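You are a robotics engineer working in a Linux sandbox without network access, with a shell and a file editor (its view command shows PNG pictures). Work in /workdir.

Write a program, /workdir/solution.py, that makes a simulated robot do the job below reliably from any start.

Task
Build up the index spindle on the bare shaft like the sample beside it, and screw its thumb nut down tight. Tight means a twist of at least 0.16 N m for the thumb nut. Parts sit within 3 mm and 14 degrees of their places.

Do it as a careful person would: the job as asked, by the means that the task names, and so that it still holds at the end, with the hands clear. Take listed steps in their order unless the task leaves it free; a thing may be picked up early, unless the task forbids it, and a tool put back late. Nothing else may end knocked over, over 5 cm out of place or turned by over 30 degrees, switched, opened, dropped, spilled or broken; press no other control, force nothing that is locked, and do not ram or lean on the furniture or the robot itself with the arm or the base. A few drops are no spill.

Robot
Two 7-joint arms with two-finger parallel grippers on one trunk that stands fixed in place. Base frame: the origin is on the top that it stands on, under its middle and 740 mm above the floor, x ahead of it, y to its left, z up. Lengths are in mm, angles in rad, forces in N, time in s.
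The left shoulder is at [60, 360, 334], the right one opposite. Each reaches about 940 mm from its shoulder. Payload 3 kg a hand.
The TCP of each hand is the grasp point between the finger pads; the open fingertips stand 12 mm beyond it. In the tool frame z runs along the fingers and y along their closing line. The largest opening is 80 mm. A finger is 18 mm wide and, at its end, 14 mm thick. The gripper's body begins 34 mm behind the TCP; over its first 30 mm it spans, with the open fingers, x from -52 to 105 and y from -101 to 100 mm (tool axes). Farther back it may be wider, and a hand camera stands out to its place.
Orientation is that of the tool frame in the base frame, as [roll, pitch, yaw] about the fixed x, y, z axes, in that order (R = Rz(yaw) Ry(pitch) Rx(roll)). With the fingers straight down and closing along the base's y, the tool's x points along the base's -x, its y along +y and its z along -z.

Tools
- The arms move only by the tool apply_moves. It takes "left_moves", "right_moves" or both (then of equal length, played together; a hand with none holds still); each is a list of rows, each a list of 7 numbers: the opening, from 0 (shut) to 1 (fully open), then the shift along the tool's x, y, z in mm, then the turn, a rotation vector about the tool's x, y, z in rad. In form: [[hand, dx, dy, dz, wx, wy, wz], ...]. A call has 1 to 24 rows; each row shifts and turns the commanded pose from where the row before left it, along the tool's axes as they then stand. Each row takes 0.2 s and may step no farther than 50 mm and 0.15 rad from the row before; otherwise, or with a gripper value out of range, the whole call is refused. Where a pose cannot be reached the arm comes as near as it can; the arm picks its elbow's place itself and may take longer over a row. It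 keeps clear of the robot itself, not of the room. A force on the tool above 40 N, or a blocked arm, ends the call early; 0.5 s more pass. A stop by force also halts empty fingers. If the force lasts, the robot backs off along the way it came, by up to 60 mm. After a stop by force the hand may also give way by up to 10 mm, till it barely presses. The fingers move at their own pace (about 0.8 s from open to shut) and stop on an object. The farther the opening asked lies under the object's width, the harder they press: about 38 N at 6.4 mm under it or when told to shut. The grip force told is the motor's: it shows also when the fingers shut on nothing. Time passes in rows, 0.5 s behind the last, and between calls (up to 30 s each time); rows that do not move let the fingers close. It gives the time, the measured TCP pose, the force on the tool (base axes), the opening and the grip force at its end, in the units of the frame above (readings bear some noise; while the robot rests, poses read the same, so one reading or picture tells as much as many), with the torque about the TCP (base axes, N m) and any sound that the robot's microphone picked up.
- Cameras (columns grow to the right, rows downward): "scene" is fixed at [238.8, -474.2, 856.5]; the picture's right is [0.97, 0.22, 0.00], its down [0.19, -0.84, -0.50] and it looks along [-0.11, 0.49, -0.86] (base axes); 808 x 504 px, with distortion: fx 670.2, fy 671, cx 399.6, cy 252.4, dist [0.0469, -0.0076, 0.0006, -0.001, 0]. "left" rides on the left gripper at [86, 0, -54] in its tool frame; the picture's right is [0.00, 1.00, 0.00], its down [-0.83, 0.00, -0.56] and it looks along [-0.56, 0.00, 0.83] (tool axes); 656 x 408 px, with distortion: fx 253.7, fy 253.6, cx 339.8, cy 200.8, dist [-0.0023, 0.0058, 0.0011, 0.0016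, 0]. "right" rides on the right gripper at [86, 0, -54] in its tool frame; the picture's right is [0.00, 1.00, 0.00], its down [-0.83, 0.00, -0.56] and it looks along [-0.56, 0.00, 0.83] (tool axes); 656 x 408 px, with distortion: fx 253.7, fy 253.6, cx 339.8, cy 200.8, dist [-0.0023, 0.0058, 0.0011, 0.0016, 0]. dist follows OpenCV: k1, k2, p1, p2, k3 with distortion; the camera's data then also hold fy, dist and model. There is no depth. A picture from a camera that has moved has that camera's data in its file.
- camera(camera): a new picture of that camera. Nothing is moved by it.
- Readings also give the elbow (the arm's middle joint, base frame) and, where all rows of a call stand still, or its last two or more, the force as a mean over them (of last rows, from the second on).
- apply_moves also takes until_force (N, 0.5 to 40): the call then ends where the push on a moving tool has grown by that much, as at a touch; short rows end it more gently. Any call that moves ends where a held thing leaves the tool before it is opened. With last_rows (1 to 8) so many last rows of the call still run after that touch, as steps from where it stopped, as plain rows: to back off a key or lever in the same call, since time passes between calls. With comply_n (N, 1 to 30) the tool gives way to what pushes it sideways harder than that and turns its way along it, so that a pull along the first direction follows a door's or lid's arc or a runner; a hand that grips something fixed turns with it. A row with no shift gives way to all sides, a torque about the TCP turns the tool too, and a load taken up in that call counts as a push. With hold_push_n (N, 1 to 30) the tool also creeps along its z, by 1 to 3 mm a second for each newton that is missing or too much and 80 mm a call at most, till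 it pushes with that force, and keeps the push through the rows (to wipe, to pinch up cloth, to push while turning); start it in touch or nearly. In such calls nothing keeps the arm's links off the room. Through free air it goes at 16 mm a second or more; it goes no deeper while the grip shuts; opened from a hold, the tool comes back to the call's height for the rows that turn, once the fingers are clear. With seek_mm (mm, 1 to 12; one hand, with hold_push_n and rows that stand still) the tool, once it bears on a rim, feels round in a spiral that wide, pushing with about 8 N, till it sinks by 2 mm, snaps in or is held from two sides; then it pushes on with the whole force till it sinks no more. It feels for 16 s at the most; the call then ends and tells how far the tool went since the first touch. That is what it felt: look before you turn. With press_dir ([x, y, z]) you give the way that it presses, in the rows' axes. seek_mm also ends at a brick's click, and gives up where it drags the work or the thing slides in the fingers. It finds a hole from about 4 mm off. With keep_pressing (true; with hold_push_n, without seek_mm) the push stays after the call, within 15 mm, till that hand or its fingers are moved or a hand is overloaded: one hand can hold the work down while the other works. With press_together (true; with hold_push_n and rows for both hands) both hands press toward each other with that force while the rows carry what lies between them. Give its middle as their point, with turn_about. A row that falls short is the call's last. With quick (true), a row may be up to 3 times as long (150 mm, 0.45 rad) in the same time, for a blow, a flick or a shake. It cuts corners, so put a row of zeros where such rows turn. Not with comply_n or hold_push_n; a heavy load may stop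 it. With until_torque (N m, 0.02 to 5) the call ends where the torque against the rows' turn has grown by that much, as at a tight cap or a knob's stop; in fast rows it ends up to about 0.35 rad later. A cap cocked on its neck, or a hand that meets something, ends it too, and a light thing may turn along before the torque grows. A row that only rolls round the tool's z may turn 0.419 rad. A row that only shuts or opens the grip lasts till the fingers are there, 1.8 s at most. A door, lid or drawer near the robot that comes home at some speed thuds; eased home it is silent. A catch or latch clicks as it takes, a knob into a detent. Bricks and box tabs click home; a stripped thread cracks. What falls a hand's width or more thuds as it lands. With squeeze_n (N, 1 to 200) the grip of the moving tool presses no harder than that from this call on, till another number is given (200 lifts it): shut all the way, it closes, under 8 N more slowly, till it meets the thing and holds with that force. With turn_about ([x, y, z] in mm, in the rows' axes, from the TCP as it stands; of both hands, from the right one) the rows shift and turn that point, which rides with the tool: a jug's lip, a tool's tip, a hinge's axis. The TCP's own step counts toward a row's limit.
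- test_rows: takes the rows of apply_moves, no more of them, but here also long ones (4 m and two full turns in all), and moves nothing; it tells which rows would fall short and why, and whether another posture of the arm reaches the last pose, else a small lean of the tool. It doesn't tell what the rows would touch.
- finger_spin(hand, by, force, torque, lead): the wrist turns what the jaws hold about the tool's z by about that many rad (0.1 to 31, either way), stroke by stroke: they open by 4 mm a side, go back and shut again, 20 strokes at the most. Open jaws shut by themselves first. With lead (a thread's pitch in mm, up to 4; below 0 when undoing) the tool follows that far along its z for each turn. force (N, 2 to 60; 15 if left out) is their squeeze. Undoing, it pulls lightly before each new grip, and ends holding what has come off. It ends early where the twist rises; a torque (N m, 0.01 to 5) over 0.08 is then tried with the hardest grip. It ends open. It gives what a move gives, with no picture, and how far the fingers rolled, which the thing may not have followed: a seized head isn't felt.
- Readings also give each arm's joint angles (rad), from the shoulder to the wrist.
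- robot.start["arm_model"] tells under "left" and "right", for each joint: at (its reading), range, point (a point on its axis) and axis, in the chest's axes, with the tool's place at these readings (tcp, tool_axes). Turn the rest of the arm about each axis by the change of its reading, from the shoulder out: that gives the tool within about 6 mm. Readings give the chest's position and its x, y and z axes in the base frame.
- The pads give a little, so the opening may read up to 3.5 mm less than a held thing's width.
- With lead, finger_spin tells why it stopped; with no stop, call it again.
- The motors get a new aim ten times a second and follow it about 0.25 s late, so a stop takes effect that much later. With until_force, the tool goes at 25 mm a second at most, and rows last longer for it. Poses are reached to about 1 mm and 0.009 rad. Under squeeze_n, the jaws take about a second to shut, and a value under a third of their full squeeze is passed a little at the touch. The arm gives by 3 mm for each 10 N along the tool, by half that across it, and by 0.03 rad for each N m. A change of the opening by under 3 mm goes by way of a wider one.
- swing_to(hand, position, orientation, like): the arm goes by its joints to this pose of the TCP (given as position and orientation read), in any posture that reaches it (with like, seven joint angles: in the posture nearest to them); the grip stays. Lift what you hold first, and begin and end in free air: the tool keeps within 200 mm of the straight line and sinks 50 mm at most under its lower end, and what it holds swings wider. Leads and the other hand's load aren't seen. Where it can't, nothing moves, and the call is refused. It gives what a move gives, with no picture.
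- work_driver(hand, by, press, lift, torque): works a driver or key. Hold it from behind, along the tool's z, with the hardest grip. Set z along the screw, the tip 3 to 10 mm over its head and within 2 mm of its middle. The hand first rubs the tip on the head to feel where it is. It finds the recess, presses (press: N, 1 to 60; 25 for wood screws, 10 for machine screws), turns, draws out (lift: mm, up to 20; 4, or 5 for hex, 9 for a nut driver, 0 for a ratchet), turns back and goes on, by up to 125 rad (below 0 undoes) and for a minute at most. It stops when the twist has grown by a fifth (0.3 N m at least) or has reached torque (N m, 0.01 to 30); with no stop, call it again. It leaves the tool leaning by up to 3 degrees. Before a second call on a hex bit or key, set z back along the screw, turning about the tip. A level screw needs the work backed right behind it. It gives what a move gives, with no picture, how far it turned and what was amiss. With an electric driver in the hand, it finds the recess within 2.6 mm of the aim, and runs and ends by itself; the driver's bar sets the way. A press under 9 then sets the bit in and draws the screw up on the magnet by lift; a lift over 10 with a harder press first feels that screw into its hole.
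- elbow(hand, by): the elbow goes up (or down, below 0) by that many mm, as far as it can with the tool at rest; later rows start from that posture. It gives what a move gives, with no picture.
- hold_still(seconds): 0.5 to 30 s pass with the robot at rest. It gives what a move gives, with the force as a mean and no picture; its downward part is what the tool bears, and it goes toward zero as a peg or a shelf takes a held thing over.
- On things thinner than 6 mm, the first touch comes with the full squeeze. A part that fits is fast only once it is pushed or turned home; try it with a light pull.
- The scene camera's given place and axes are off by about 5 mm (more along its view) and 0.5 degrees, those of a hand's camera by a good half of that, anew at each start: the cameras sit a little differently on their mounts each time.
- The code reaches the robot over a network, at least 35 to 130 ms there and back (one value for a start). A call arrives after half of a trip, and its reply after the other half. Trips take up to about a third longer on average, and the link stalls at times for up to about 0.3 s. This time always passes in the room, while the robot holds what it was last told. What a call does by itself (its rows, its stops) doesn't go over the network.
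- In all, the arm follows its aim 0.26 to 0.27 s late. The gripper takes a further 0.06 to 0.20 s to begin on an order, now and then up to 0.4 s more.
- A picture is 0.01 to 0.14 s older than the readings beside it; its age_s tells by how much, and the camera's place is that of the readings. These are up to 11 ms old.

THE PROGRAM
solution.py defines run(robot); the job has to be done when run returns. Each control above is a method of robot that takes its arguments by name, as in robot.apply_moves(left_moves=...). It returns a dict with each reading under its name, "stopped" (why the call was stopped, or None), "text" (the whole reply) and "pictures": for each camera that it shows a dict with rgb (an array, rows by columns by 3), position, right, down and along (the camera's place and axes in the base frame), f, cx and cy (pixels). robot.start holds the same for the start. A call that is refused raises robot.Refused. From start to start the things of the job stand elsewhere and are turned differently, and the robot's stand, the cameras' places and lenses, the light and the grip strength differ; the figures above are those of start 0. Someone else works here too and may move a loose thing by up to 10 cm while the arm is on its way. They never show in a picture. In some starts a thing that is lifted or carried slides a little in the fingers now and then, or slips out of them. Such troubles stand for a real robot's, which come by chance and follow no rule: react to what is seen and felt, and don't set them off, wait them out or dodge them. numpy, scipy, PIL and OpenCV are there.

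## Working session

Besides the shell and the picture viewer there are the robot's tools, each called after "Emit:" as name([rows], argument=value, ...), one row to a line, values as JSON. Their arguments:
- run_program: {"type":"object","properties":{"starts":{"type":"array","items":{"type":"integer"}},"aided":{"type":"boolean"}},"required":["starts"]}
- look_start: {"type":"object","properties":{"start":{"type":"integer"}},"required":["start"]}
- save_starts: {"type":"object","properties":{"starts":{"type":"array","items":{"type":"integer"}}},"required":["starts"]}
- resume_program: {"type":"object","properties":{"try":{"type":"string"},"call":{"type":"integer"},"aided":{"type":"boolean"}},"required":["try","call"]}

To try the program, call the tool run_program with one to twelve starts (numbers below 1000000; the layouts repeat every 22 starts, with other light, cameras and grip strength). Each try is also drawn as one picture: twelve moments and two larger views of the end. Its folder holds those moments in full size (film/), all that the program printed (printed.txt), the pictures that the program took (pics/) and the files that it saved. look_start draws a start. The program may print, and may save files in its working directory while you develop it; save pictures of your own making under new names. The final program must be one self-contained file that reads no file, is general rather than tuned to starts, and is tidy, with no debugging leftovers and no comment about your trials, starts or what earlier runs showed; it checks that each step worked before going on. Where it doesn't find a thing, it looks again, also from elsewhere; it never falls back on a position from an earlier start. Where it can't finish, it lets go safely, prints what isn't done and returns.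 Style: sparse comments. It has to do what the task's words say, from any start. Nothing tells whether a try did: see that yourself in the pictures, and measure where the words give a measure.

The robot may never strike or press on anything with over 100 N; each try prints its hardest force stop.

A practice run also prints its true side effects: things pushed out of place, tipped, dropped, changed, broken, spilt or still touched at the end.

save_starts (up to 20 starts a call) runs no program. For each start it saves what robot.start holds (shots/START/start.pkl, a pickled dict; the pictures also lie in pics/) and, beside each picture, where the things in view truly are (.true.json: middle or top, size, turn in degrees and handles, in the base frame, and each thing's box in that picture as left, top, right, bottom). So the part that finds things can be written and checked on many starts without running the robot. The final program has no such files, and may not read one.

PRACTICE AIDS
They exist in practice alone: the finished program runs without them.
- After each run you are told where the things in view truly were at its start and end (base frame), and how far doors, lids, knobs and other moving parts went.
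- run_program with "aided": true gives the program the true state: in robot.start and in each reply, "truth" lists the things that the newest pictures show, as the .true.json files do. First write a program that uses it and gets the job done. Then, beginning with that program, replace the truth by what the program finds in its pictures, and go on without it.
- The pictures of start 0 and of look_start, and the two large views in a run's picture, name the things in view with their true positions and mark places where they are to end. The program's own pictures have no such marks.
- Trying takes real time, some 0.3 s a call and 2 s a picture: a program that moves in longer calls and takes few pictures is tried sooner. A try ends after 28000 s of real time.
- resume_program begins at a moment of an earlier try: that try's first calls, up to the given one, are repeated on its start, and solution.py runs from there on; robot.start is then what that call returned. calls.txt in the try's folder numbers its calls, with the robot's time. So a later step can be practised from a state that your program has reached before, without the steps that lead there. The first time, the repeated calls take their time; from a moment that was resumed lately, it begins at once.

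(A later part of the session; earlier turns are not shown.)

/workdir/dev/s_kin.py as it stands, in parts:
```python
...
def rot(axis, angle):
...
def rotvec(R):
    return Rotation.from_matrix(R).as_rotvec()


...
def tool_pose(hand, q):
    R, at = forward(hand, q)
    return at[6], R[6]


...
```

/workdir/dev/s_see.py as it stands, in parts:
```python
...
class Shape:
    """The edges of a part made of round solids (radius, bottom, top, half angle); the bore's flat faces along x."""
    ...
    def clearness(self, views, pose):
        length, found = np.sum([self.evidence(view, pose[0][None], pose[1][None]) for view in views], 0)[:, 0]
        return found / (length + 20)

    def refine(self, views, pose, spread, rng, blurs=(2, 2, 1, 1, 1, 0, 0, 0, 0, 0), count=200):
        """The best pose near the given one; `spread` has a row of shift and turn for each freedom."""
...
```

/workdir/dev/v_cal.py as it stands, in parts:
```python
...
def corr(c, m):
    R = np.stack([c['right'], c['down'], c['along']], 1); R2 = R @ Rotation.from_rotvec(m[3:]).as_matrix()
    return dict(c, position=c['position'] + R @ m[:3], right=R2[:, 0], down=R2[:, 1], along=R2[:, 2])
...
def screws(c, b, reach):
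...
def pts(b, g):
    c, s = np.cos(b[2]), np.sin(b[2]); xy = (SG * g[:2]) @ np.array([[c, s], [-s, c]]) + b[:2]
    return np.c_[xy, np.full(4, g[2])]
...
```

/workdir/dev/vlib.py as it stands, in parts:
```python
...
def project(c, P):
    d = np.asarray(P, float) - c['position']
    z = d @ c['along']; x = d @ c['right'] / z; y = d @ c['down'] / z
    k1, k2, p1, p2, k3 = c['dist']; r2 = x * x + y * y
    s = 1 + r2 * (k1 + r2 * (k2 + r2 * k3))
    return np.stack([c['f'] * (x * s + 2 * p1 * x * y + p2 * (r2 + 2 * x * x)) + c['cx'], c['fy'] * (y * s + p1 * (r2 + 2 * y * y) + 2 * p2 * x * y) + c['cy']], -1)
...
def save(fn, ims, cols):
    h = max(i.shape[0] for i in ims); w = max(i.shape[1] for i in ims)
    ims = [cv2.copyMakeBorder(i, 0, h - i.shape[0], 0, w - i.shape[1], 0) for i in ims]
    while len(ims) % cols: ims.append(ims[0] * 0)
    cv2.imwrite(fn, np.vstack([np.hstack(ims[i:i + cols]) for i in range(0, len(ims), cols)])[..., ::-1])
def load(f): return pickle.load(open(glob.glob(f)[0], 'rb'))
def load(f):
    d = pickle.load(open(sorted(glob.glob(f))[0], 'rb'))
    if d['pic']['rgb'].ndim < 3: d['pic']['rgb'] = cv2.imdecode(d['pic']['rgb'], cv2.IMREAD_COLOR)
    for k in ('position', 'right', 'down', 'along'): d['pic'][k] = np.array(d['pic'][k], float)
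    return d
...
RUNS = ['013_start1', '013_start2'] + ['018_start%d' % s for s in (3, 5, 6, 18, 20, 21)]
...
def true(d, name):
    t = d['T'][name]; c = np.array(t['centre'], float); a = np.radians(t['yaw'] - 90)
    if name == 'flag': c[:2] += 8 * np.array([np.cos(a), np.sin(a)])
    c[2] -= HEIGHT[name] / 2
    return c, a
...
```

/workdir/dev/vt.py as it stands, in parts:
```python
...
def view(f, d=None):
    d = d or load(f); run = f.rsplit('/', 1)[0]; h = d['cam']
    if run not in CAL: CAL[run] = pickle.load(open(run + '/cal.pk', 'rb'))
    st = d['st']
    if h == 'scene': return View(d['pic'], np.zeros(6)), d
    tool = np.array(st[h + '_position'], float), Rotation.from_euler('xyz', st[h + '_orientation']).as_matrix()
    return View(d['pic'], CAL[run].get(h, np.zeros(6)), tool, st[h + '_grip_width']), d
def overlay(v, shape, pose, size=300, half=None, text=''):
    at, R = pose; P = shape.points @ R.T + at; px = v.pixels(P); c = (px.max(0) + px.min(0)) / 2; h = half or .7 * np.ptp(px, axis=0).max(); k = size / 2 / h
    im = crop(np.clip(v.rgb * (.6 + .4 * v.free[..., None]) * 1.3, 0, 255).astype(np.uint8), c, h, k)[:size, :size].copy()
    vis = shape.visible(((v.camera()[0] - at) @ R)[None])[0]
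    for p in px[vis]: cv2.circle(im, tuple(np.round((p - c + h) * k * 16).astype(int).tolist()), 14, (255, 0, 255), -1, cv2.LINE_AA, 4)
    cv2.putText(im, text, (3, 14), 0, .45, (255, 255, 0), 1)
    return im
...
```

```bash
cd /workdir/dev; cat >> vt.py <<'E'
SH = dict(pulley=Shape([(19.2, 0, 19.9, pi)], 6.2, 4.8), disc=Shape([(12, 0, 13.7, pi), (27.5, 0, 1.6, pi)], 6.2, 4.8, (19.5, 25, 1.15)), spacer=Shape([(11.1, 0, 14, pi)], 6.25),
          flag=Shape([(12, 0, 13.8, pi), (27.8, 0, 1.5, pi / 3)], 6.2, 4.8), nut=Shape([(13.95, 4, 14.05, pi), (8, 0, 4, pi)], 4.35))
E
cat > v3.py <<'E'
from vt import *
rng = np.random.default_rng(0); ims = []
def block(R): return np.kron(np.eye(2), R.T)
for name in sys.argv[2:]:
    sh = SH[name]
    for f in sorted(glob.glob(f'../runs/01[38]*/p*{name}_shut.pkl')):
        v, d = view(f); at, a = true(d, name); at[2] = 0
        if d['T'][name]['tilt']: continue
        p3 = sh.refine([v], (at, rot(2, a)), np.diag([1.5, 1.5, 0, 0, 0, .06])[[0, 1, 5]], rng)
        p, R = v.tool; h = R.T @ (p3[0] - p), R.T @ p3[1]; t0 = R.T @ (at - p)
        k = int(f.split('/p')[-1][:3]); line = f'{f[8:-9]:32s} pitch {np.arcsin(R[2,0]):5.2f} y {h[0][1]:4.1f} yaw {np.degrees(rotvec(p3[1] @ rot(2, -a))[2]):4.1f} '
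        for j in range(4):
            g = glob.glob(f.rsplit('/', 1)[0] + '/p%03d_%s_*' % (k + j, name))
            if not g or g[0].split('_')[-1][:-4] not in ('shut', 'up', 'over', 'near'): break
            v, d = view(g[0]); p, R = v.tool; t1 = R.T @ (true(d, name)[0] - p) - t0
            if np.linalg.norm(t1) > 12: break
            pose = sh.refine([v], (p + R @ h[0], R @ h[1]), np.diag([2, .7, 3, .015, .07, .04]) @ block(R), rng, blurs=(3, 3, 2, 2, 2, 1, 1, 1, 0, 0, 0, 0, 0, 0))
            dp = R.T @ (pose[0] - p) - h[0]; dr = np.degrees(rotvec(R.T @ pose[1] @ h[1].T))
            if not sh.points.shape[0] or name in ('spacer', 'nut'): dr[2] = 0
            line += '| %4.1f %4.1f %4.1f ty %4.1f rz %4.1f c%.2f%s' % (*dp, dr[1], dr[2], sh.clearness([v], pose), ' T%s t%d' % (t1.round(0), d['T'][name]['tilt']) if np.linalg.norm(t1) > 1.8 else '')
            if j == 1: ims.append(overlay(v, sh, pose, 220))
        print(line)
save(sys.argv[1], ims, 8)
E
(python3 v3.py /tmp/a.png pulley disc > /tmp/o1 & python3 v3.py /tmp/b.png spacer flag nut > /tmp/o2; wait); cat /tmp/o1 /tmp/o2
```

```text
013_start1/p016_pulley           pitch  0.00 y  1.0 yaw  3.2 | -1.5 -0.1  0.7 ty -1.1 rz -1.6 c1.07| -0.5 -0.5  0.6 ty -0.6 rz  4.5 c0.95|  1.9 -0.5 -0.1 ty -0.0 rz -5.3 c0.83|  1.9 -0.4 -0.3 ty -0.0 rz -3.2 c0.82
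013_start2/p016_pulley           pitch  0.00 y -0.9 yaw  5.6 | -2.1 -0.0  1.2 ty -1.1 rz  1.9 c1.13|  0.6  0.1 -0.4 ty  0.5 rz -0.2 c0.87| -2.7  0.5  1.3 ty -1.1 rz -1.1 c0.95| -3.1  1.1  0.9 ty -1.2 rz -1.6 c0.95
018_start18/p016_pulley          pitch -0.00 y  0.5 yaw -1.4 | -1.3  0.0  0.7 ty -0.9 rz -0.9 c1.06| -2.8 -0.4  1.6 ty -1.3 rz  3.7 c0.87| -2.0 -0.2  1.3 ty -1.3 rz -5.0 c0.80|  0.9  0.0 -0.3 ty  0.4 rz  0.2 c0.84
018_start20/p015_pulley          pitch -0.25 y -0.8 yaw  3.0 | -1.0 -0.2  0.6 ty -0.7 rz -1.4 c0.95|  2.6 -0.0 -2.1 ty -0.1 rz  4.8 c0.87| -0.1  0.8  0.3 ty -0.5 rz -1.2 c0.82
018_start20/p020_pulley          pitch  0.25 y -0.6 yaw  1.1 | -0.9  0.1  0.4 ty -1.0 rz  0.2 c1.19| -1.1  0.5  0.6 ty -1.1 rz  0.8 c0.88|  1.7  1.1  0.7 ty  0.1 rz  2.9 c0.96|  1.7  0.7  0.2 ty  0.1 rz -2.9 c1.01
018_start21/p012_pulley          pitch -0.00 y  0.0 yaw -6.0 | -0.8  0.1  0.3 ty -0.9 rz -0.1 c1.11| -1.5 -0.1  1.0 ty -1.3 rz  0.2 c1.02| -1.2 -0.9  1.0 ty -1.4 rz -4.3 c0.83| -0.8 -0.8  1.2 ty -1.3 rz -3.9 c0.85
018_start3/p016_pulley           pitch  0.25 y -0.2 yaw  3.3 | -1.1  0.1  0.5 ty -1.3 rz -1.8 c1.16|  0.1  0.1  0.4 ty -0.5 rz  0.3 c1.05| -1.3  1.2  0.5 ty -0.9 rz  2.4 c0.95| -1.3  1.2  0.5 ty -0.5 rz  3.6 c0.93
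018_start5/p012_pulley           pitch -0.25 y -0.6 yaw -1.1 | -1.3 -0.2  0.8 ty -1.0 rz -0.8 c1.03|  1.6  0.3 -1.2 ty -0.1 rz -3.7 c0.80| -1.7  0.2  1.4 ty -1.1 rz -3.8 c0.81
018_start5/p021_pulley           pitch  0.00 y  0.4 yaw  3.4 | -1.7  0.1  0.8 ty -1.2 rz -2.0 c1.13|  1.6 -0.2 -0.7 ty  0.4 rz -0.1 c0.98|  0.7 -0.5 -0.0 ty  0.1 rz  1.1 c1.00|  0.2 -0.4 -0.3 ty  0.1 rz  1.1 c0.96
018_start6/p011_pulley           pitch  0.25 y  0.5 yaw  1.0 | -0.9 -0.0  0.4 ty -1.0 rz  3.1 c1.09| -0.3 -0.3  0.4 ty -0.6 rz -1.6 c0.86|  1.4 -0.3  0.7 ty -0.2 rz  4.0 c1.02|  1.2  0.1  0.4 ty -0.1 rz  1.1 c1.06
013_start1/p024_disc             pitch  0.00 y  0.6 yaw  0.2 | -0.2  0.1  0.1 ty -0.2 rz -0.3 c0.92|  0.4 -0.4 -0.2 ty  1.7 rz -0.0 c0.59| -1.7 -1.6 -0.0 ty -0.1 rz -0.0 c0.71| -1.6 -1.2 -0.4 ty -0.3 rz -0.6 c0.67
013_start2/p025_disc             pitch -0.00 y -0.1 yaw -0.4 |  0.2  0.1 -0.1 ty  0.4 rz -0.3 c0.92|  0.1  0.1 -0.2 ty  0.5 rz  4.8 c0.77|  0.5 -0.1  0.2 ty -0.9 rz  0.8 c0.64|  0.3 -0.3  0.1 ty -1.0 rz -0.3 c0.65
018_start18/p024_disc            pitch  0.00 y  0.4 yaw -0.1 |  0.2 -0.0 -0.1 ty  0.2 rz  0.0 c0.96
018_start18/p029_disc            pitch -0.00 y -1.1 yaw -0.0 | -0.3  0.1  0.1 ty -0.7 rz -0.6 c0.94| -1.1  0.2  0.0 ty -1.7 rz -2.1 c0.57| -0.7  1.8 -0.3 ty  0.8 rz  0.6 c0.75| -0.5  1.7 -0.5 ty  0.5 rz  4.4 c0.73
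018_start20/p028_disc            pitch  0.25 y  0.7 yaw  0.3 | -0.2 -0.0  0.1 ty -0.5 rz  0.2 c0.97|  0.1 -0.1  0.3 ty -0.5 rz  0.0 c0.82|  0.1 -1.1  0.2 ty -0.4 rz -0.5 c0.99|  0.3 -1.3 -0.1 ty -0.3 rz -0.5 c0.95
018_start21/p021_disc            pitch  0.00 y -0.7 yaw -0.1 | -0.2 -0.1  0.1 ty -0.5 rz  0.2 c0.93| -0.6 -0.1  0.3 ty -1.1 rz  1.6 c0.63
018_start3/p025_disc             pitch  0.00 y  0.5 yaw  0.5 | -0.5  0.1  0.3 ty -0.6 rz -0.4 c0.92| -0.6  0.2  0.4 ty -0.7 rz -0.8 c0.71|  0.5 -0.1  3.1 ty -1.2 rz  3.1 c0.65 T[-0. -0.  3.] t0
018_start3/p030_disc             pitch -0.00 y  0.9 yaw -0.4 |  0.5 -0.1 -0.6 ty -0.2 rz  0.4 c0.82|  0.3 -0.4 -0.4 ty -0.4 rz -2.7 c0.59|  0.5 -0.8 -0.7 ty -0.2 rz -3.3 c0.62|  0.3 -0.5 -0.2 ty -0.8 rz  0.4 c0.58
018_start5/p029_disc             pitch  0.00 y -0.2 yaw -0.8 |  0.1  0.1  0.1 ty  0.4 rz -0.4 c0.98| -0.2 -0.2 -0.3 ty  0.6 rz -2.1 c0.82|  0.0 -0.0 -0.2 ty  0.1 rz  0.4 c0.80|  0.1 -0.2  0.0 ty -0.0 rz  0.7 c0.79
018_start6/p020_disc             pitch  0.25 y  0.2 yaw -0.6 | -0.7 -0.2  0.5 ty -1.0 rz  1.1 c0.84| -0.6  0.0  0.9 ty -0.8 rz  0.4 c0.72|  0.5 -0.0  0.2 ty -0.5 rz -0.4 c0.82|  0.2  0.1  0.7 ty -0.5 rz -5.5 c0.74
013_start1/p032_spacer           pitch -0.00 y -0.4 yaw -9.5 |  0.3  0.0 -0.2 ty -0.2 rz  0.0 c0.82|  0.4 -0.3 -0.2 ty  0.2 rz  0.0 c0.87|  1.4  0.4 -0.1 ty -0.1 rz  0.0 c0.84|  1.3  0.3  0.1 ty -0.0 rz  0.0 c0.81
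013_start2/p033_spacer           pitch  0.00 y  0.3 yaw  3.9 |  0.2  0.0 -0.3 ty -0.5 rz  0.0 c0.91| -0.5 -0.1  0.2 ty -0.6 rz  0.0 c0.94|  0.3 -0.2 -0.5 ty -0.5 rz  0.0 c1.03|  0.3  0.1 -0.5 ty -0.5 rz  0.0 c0.96
018_start18/p037_spacer          pitch -0.00 y  1.2 yaw  0.8 |  0.3 -0.0 -0.3 ty -0.2 rz  0.0 c0.83| -0.6  0.1  0.1 ty -0.0 rz  0.0 c0.86|  0.7 -0.7 -0.4 ty -0.6 rz  0.0 c1.08|  0.8 -0.4 -0.1 ty -0.1 rz  0.0 c1.04
018_start3/p038_spacer           pitch -0.25 y  0.2 yaw  5.2 |  1.0  0.1 -0.8 ty -0.4 rz  0.0 c0.77|  0.0  0.2 -0.1 ty -0.8 rz  0.0 c0.83| -0.2  0.2 -0.2 ty -0.8 rz  0.0 c0.84
018_start3/p043_spacer           pitch -0.00 y  0.0 yaw  0.4 |  0.5 -0.1 -0.4 ty -0.4 rz  0.0 c0.82
018_start3/p048_spacer           pitch -0.00 y  0.2 yaw -0.0 |  1.0  0.1 -0.6 ty  0.1 rz  0.0 c0.82|  0.6 -0.1 -0.2 ty -0.6 rz  0.0 c0.88|  0.6 -0.1 -0.3 ty -0.3 rz  0.0 c0.92|  0.2  0.1  0.2 ty -0.6 rz  0.0 c0.86
018_start6/p032_spacer           pitch  0.65 y  1.1 yaw  5.2 | -3.8 -0.4  0.1 ty -9.7 rz  0.0 c0.79| -0.3 -0.3  0.4 ty -0.6 rz  0.0 c0.70| -0.1 -1.5 -0.0 ty -1.0 rz  0.0 c0.75
018_start6/p037_spacer           pitch -0.01 y -0.2 yaw -4.6 |  0.1 -0.0 -0.1 ty  0.1 rz  0.0 c0.73| -0.0 -0.2  0.2 ty -0.1 rz  0.0 c0.88| -0.2 -0.3  0.1 ty -0.0 rz  0.0 c0.88|  0.1 -0.3  0.2 ty -0.1 rz  0.0 c0.86
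013_start1/p040_flag             pitch -0.01 y  1.1 yaw  0.3 | -1.4 -0.2  1.1 ty -0.4 rz  0.6 c0.94| -0.8 -0.1  0.5 ty  0.5 rz  0.3 c0.93| -1.1 -0.4  0.6 ty  0.1 rz  0.6 c0.94| -0.7 -0.2  0.5 ty  0.2 rz -0.0 c0.91
013_start2/p041_flag             pitch -0.00 y  0.1 yaw -0.2 | -0.9 -0.3  0.8 ty -0.1 rz  0.7 c0.91| -0.9 -0.5  0.7 ty  0.2 rz -0.3 c0.91| -0.3 -0.6  0.8 ty -0.1 rz -0.0 c0.92| -0.1 -0.1  0.6 ty -0.1 rz -0.1 c0.91
018_start18/p045_flag            pitch -0.41 y -0.4 yaw  3.6 | -0.6  0.3  0.5 ty -0.1 rz  0.2 c0.75
018_start3/p057_flag             pitch  0.26 y -0.6 yaw  0.2 | -0.9  0.3  0.4 ty -1.6 rz -1.3 c0.85| -1.1  0.2  0.7 ty -1.4 rz -1.2 c0.86| -1.6  0.7  0.2 ty -2.0 rz -1.6 c0.86
018_start3/p062_flag             pitch  0.26 y  0.1 yaw -1.6 | -1.0 -0.0  0.6 ty -0.9 rz  4.7 c0.67| -1.1 -0.4  4.0 ty  3.4 rz  4.3 c0.68 T[-0. -1.  4.] t4| -1.6  0.0  3.2 ty  4.1 rz -3.3 c0.62 T[-0. -1.  3.] t4| -1.6 -0.1  3.4 ty  4.3 rz  1.0 c0.62 T[-1. -1.  4.] t4
018_start6/p045_flag             pitch -0.29 y  0.6 yaw -0.6 | -1.7 -0.3  1.3 ty -0.9 rz  0.9 c0.81| -1.5 -0.2  1.3 ty -0.1 rz  0.6 c0.86| -0.7 -0.3  0.9 ty  0.3 rz  0.7 c0.87
018_start6/p050_flag             pitch -0.01 y  0.4 yaw -0.9 | -1.5 -0.3  1.1 ty -1.5 rz -0.2 c0.85| -0.9  0.2  0.7 ty  1.0 rz  0.2 c0.92| -1.9 -0.5  1.1 ty  0.1 rz  0.3 c0.90| -2.0 -0.2  1.1 ty -0.3 rz -0.2 c0.82
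013_start2/p049_nut              pitch -0.00 y -0.3 yaw -2.4 |  0.4  0.1 -0.2 ty  0.0 rz  0.0 c1.05| -0.5  0.4  0.4 ty -0.2 rz  0.0 c0.98| -0.7 -0.2  0.3 ty -0.4 rz  0.0 c1.05| -0.7  0.5  0.2 ty -0.3 rz  0.0 c1.01
018_start3/p070_nut              pitch  0.00 y  0.2 yaw -1.5 |  0.3  0.1 -0.3 ty -0.9 rz  0.0 c0.92| -0.2 -0.1  0.6 ty -0.2 rz  0.0 c0.92|  0.7 -1.1 -0.0 ty -0.3 rz  0.0 c0.83|  0.6 -0.9  0.0 ty -0.7 rz  0.0 c0.82
018_start6/p058_nut              pitch  0.01 y  0.3 yaw -1.3 | -0.9 -0.1  0.6 ty -0.5 rz  0.0 c1.07| -1.0  0.1  0.9 ty -0.2 rz  0.0 c1.09| -1.3 -0.1  0.7 ty -0.1 rz  0.0 c1.07
018_start6/p063_nut              pitch -0.00 y -0.2 yaw -3.2 | -0.6  0.1  0.4 ty -0.4 rz  0.0 c0.97| -0.4  0.0  0.6 ty -0.3 rz  0.0 c0.98|  0.0 -0.3  0.5 ty -0.0 rz  0.0 c0.94| -0.2 -0.4  0.5 ty -0.1 rz  0.0 c0.91
```

```bash
cd /workdir/dev; python3 - <<'E'
from vt import *
for run,ks in (('018_start18',range(28,36)),('013_start1',range(23,30))):
  for k in ks:
    f=glob.glob(f'../runs/{run}/p%03d*'%k)[0]; v,d=view(f); p,R=v.tool
    fp,fR=tool_pose(d['cam'],d['st'][d['cam']+'_joint angles'])
    print(f[8:], R.T@(v.given[0]-p), np.degrees(rotvec(R.T@v.given[1])), 'fk',fp-p, np.degrees(rotvec(fR@R.T)), 'yaw %.0f'%np.degrees(np.arctan2(R[1,0],R[0,0])), R.T@(true(d,'disc')[0]-p))
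E
```

```text
018_start18/p028_disc_hover.pkl [ 86.54  -0.77 -54.3 ] [-26.77 -26.89  87.1 ] fk [ 0.14 -0.04  0.06] [-0.05 -0.04 -0.01] yaw -140 [ 0.17 -0.27 66.8 ]
018_start18/p029_disc_shut.pkl [ 86.73  -0.94 -54.08] [-26.76 -26.85  87.11] fk [-0.07  0.43 -0.66] [0.03 0.05 0.04] yaw -140 [ 0.12  0.11 16.7 ]
018_start18/p030_disc_up.pkl [ 86.49  -0.74 -54.51] [-26.76 -26.86  87.11] fk [ 0.3   0.06 -0.43] [-0.01  0.03  0.  ] yaw -140 [-0.04 -0.52 16.5 ]
018_start18/p031_disc_over.pkl [ 85.6    0.9  -54.33] [-26.72 -26.78  87.07] fk [ 0.32 -0.17  0.21] [-0.01 -0.05  0.05] yaw 40 [ 0.33  0.1  16.3 ]
018_start18/p032_disc_near.pkl [ 85.99   0.83 -54.44] [-26.84 -26.8   87.16] fk [-0.21 -0.57  0.66] [-0.1   0.05 -0.07] yaw 40 [ 0.39  0.35 16.4 ]
018_start18/p033_disc_down.pkl [ 85.92   0.68 -54.2 ] [-26.75 -26.77  87.19] fk [-0.2  -0.22  0.19] [-0.02 -0.04 -0.1 ] yaw 40 [ 0.38  0.3  16.4 ]
018_start18/p034_disc_rel.pkl [ 85.71   0.63 -54.5 ] [-26.77 -26.76  87.2 ] fk [ 0.17 -0.48  0.4 ] [-0.03 -0.02 -0.1 ] yaw 40 [ 1.17  1.21 26.1 ]
018_start18/p035_disc_after.pkl [ 85.74   1.05 -54.2 ] [-26.79 -26.8   87.17] fk [ 0.14 -0.   -0.04] [-0.01  0.01 -0.08] yaw 40 [ 1.61  1.2  93.5 ]
013_start1/p023_disc_hover.pkl [ 86.72   0.33 -54.6 ] [-26.71 -26.76  87.28] fk [-0.09 -0.41  0.3 ] [-0.04  0.01 -0.07] yaw -130 [-0.23  0.56 66.  ]
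013_start1/p024_disc_shut.pkl [ 87.34   0.36 -54.3 ] [-26.72 -26.79  87.15] fk [ 0.15  0.02 -0.07] [ 0.01 -0.02  0.09] yaw -130 [ 1.73 -0.21 17.  ]
013_start1/p025_disc_up.pkl [ 87.03  -0.17 -54.2 ] [-26.74 -26.76  87.16] fk [-0.6  -0.17 -0.37] [ 0.09  0.07 -0.07] yaw -130 [ 1.6  -0.36 17.5 ]
013_start1/p026_disc_over.pkl [ 85.8   -1.08 -54.34] [-26.7  -26.9   87.02] fk [-0.1  -0.5   0.08] [-0.04  0.05  0.01] yaw 107 [ 1.07 -0.57 17.  ]
013_start1/p027_disc_near.pkl [ 86.11  -0.67 -54.67] [-26.81 -26.9   87.23] fk [0.04 0.38 0.17] [ 0.01 -0.03 -0.08] yaw 107 [ 0.7   0.27 17.3 ]
013_start1/p028_disc_down.pkl [ 85.86  -0.71 -54.37] [-26.84 -26.92  87.12] fk [0.12 0.12 0.11] [ 0.02 -0.03  0.07] yaw 107 [ 1.23 -0.1  17.3 ]
013_start1/p029_disc_rel.pkl [ 85.94  -0.64 -54.43] [-26.76 -26.95  87.14] fk [ 0.17  0.44 -0.47] [0.09 0.08 0.04] yaw 107 [ 1.14 -0.17 27.3 ]
```

```bash
cd /workdir/dev; cat > v_cal3.py <<'E'
from v_cal import *
A = np.stack([[0, 1, 0], [-.829, 0, -.559], [-.559, 0, .829]], 1); A = Rotation.from_matrix(A).as_matrix()
def toolbased(d, mode):
    c = d['pic']; h = d['cam']; p = np.array(d['st'][h + '_position']); R = Rotation.from_euler('xyz', d['st'][h + '_orientation']).as_matrix()
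    if mode == 0: return c
    if mode == 1: Rc = np.stack([c['right'], c['down'], c['along']], 1); return dict(c, position=p + Rc @ A.T @ [86, 0, -54])
    Rc = R @ A; return dict(c, position=p + R @ [86, 0, -54], right=Rc[:, 0], down=Rc[:, 1], along=Rc[:, 2])
for run in RUNS:
    allobs = []
    for f in sorted(glob.glob(f'../runs/{run}/p0*pkl')):
        tag = f.split('_')[-1][:-4]
        if tag not in ('calleft', 'calright', 'near', 'after', 'over', 'survey'): continue
        d = load(f); b = d['T']['base']['centre']
        allobs += [(d['cam'], d, i, px, f, sc) for i, px, sc in screws(d['pic'], b, 8)]
    out = {}
    for hand in ('left', 'right'):
        for mode in (0, 1, 2):
            obs = [(o[0], toolbased(o[1], mode)) + o[2:] for o in allobs if o[0] == hand]
            def res(x):
                P = pts(x[:3], np.array([28, 38, 23.8]))
                r = [project(corr(c, x[3:9]), P[i]) - px for h, c, i, px, f, sc in obs]
                return np.r_[np.ravel(r), .2 * x[3:9] / [2, 2, 4, .004, .004, .004]]
            s = least_squares(res, np.r_[b[:2], 0, np.zeros(6)], loss='soft_l1', f_scale=.3, x_scale='jac'); x = s.x
            r = s.fun[:2 * len(obs)].reshape(-1, 2); e = np.linalg.norm(r, axis=1)
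            print(run, hand, mode, 'base', x[:2], '%.2f' % np.degrees(x[2]), x[3:6], np.degrees(x[6:9]), 'err', np.percentile(e, [50, 90, 100]))
        out[hand] = x[3:9]; out['base' + hand] = x[:3]
    pickle.dump(out, open(f'../runs/{run}/cal3.pk', 'wb'))
E
python3 v_cal3.py
```

```text
013_start1 left 0 base [154.15  -0.62] -0.00 [-0.49 -0.06  4.85] [0.11 0.11 0.28] err [0.24 0.41 0.49]
013_start1 left 1 base [154.9   -0.14] 0.41 [-1.06  0.61  4.16] [ 0.15  0.31 -0.06] err [0.21 0.31 0.56]
013_start1 left 2 base [154.92   0.05] 0.19 [-0.54  0.31  4.28] [-0.06  0.12  0.2 ] err [0.27 0.45 0.72]
013_start1 right 0 base [154.79  -0.89] -0.02 [-0.87 -0.71 -3.6 ] [-0.01 -0.18 -0.32] err [0.17 0.32 0.34]
013_start1 right 1 base [154.84  -0.27] -0.06 [-1.26 -0.56 -4.22] [-0.06 -0.13 -0.28] err [0.13 0.25 0.3 ]
013_start1 right 2 base [155.07  -0.01] -0.06 [-1.74 -0.96 -4.1 ] [-0.29 -0.06 -0.14] err [0.13 0.23 0.46]
013_start2 left 0 base [154.58  49.27] -0.08 [-1.48  1.29 -2.02] [ 0.03 -0.02  0.04] err [0.28 0.99 1.36]
013_start2 left 1 base [154.74  49.85] 0.02 [-1.52  1.4  -2.57] [-0.06  0.01 -0.06] err [0.18 0.38 0.93]
013_start2 left 2 base [154.88  50.  ] -0.00 [-1.36  1.26 -2.51] [-0.22 -0.05 -0.06] err [0.18 0.32 0.38]
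013_start2 right 0 base [155.14  49.44] -0.21 [1.15 1.74 3.44] [ 0.08 -0.09  0.14] err [0.2  0.41 0.53]
013_start2 right 1 base [154.76  49.72] -0.12 [1.27 2.21 2.96] [ 0.11 -0.1   0.05] err [0.2  0.38 0.61]
013_start2 right 2 base [154.93  49.85] -0.13 [1.32 1.71 3.03] [-0.14 -0.11  0.08] err [0.21 0.39 0.48]
018_start3 left 0 base [155.31  99.28] -0.16 [-0.08  1.94 -4.7 ] [-0.04  0.13  0.12] err [0.2  0.31 0.47]
018_start3 left 1 base [155.07 100.02] -0.15 [-0.13  2.05 -5.15] [-0.09  0.16  0.12] err [0.19 0.28 0.4 ]
018_start3 left 2 base [154.91 100.05] -0.13 [-0.44  1.62 -4.9 ] [-0.32  0.24  0.01] err [0.14 0.22 0.39]
018_start3 right 0 base [155.63  99.72] 0.01 [1.09 0.23 1.19] [ 0.09 -0.37  0.26] err [0.25 1.29 1.94]
018_start3 right 1 base [155.06  99.93] 0.02 [1.06 0.58 0.65] [ 0.09 -0.33  0.25] err [0.24 0.72 1.69]
018_start3 right 2 base [154.94  99.97] -0.06 [1.19 0.21 0.85] [-0.12 -0.38  0.22] err [0.24 0.78 1.51]
018_start5 left 0 base [154.85   0.15] -0.13 [ 1.3  -1.01 -2.  ] [ 0.   -0.06 -0.04] err [0.12 0.31 0.56]
018_start5 left 1 base [155.13  -0.03] -0.01 [ 0.85 -0.38 -2.39] [ 0.06  0.05 -0.11] err [0.21 0.41 0.64]
018_start5 left 2 base [154.8   -0.11] -0.16 [ 0.43 -0.76 -2.09] [-0.18  0.1   0.11] err [0.24 0.41 0.74]
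018_start5 right 0 base [154.99  -0.4 ] -0.01 [ 1.43  1.7  -2.64] [-0.1  -0.32 -0.36] err [0.16 0.23 0.25]
018_start5 right 1 base [155.32  -0.17] 0.01 [ 1.8   1.93 -3.11] [-0.12 -0.4  -0.41] err [0.14 0.38 0.51]
018_start5 right 2 base [154.98  -0.16] 0.07 [ 1.43  2.2  -2.9 ] [-0.2  -0.33 -0.39] err [0.2  0.5  0.64]
018_start6 left 0 base [155.12 100.69] -0.04 [ 1.19  1.59 -5.38] [-0.12  0.12 -0.08] err [0.14 0.44 0.57]
018_start6 left 1 base [155.03 100.02] -0.05 [ 1.17  2.55 -5.77] [ 0.02  0.12 -0.04] err [0.11 0.19 0.24]
018_start6 left 2 base [155.1   99.89] -0.07 [ 1.13  2.26 -5.36] [-0.2   0.13 -0.06] err [0.16 0.23 0.35]
018_start6 right 0 base [154.55 100.39] 0.05 [-0.25 -0.38 -9.57] [-0.12  0.2   0.09] err [0.15 0.35 0.37]
018_start6 right 1 base [154.97 100.  ] 0.00 [-0.38 -0.1  -8.73] [-0.14  0.22  0.12] err [0.17 0.33 0.48]
018_start6 right 2 base [155.04  99.98] -0.05 [-0.51 -0.34 -8.72] [-0.34  0.25  0.17] err [0.22 0.39 0.53]
018_start18 left 0 base [155.23  -0.97] -0.17 [-0.79  3.03  1.51] [-0.02 -0.13 -0.13] err [0.14 0.3  0.51]
018_start18 left 1 base [155.13  -0.11] -0.19 [-0.58  3.03  1.  ] [-0.1  -0.19 -0.12] err [0.22 0.29 0.35]
018_start18 left 2 base [154.98  -0.13] -0.19 [-0.28  2.78  1.24] [-0.3  -0.29 -0.12] err [0.2  0.3  0.38]
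018_start18 right 0 base [155.75  -0.3 ] -0.02 [ 0.12 -0.52  3.88] [-0.09  0.15  0.2 ] err [0.13 0.32 0.6 ]
018_start18 right 1 base [155.14  -0.18] 0.00 [ 0.1  -0.35  3.3 ] [-0.13  0.13  0.2 ] err [0.17 0.33 0.52]
018_start18 right 2 base [154.98  -0.08] 0.10 [-0.12 -0.69  3.58] [-0.35  0.2   0.16] err [0.13 0.26 0.32]
018_start20 left 0 base [153.96 100.24] 0.19 [-1.02  1.75  2.82] [-0.02  0.05 -0.44] err [0.09 0.16 0.2 ]
018_start20 left 1 base [154.73  99.92] -0.19 [-0.56  1.11  2.64] [-0.24 -0.14 -0.11] err [0.1  0.16 0.37]
018_start20 left 2 base [154.85  99.9 ] -0.25 [-0.12  1.06  2.8 ] [-0.38 -0.24 -0.11] err [0.12 0.2  0.43]
018_start20 right 0 base [154.24  99.5 ] -0.07 [-0.62  0.97  5.23] [-0.12 -0.03  0.2 ] err [0.19 0.32 0.47]
018_start20 right 1 base [154.94  99.96] -0.00 [-0.55  1.33  4.62] [-0.12 -0.04  0.12] err [0.16 0.31 0.43]
018_start20 right 2 base [155.01 100.03] -0.00 [-0.54  0.89  4.91] [-0.37 -0.06  0.15] err [0.15 0.3  0.36]
018_start21 left 0 base [153.97  99.69] 0.09 [ 0.2  -0.58  3.48] [ 0.2  -0.07  0.  ] err [0.12 0.19 0.25]
018_start21 left 1 base [154.71  99.66] 0.01 [ 0.77 -1.49  2.95] [-0.08 -0.18  0.06] err [0.12 0.22 0.24]
018_start21 left 2 base [154.79  99.97] 0.00 [ 0.09 -2.17  3.05] [-0.4   0.    0.06] err [0.08 0.12 0.14]
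018_start21 right 0 base [154.41  99.47] -0.08 [ 0.03  1.26 -2.37] [-0.07 -0.03 -0.27] err [0.29 0.68 0.89]
018_start21 right 1 base [154.75  99.9 ] -0.05 [ 0.07  1.25 -3.04] [-0.13 -0.04 -0.29] err [0.21 0.34 0.51]
018_start21 right 2 base [154.79 100.11] 0.02 [ 0.13  0.86 -2.58] [-0.33 -0.06 -0.34] err [0.17 0.33 0.57]
```

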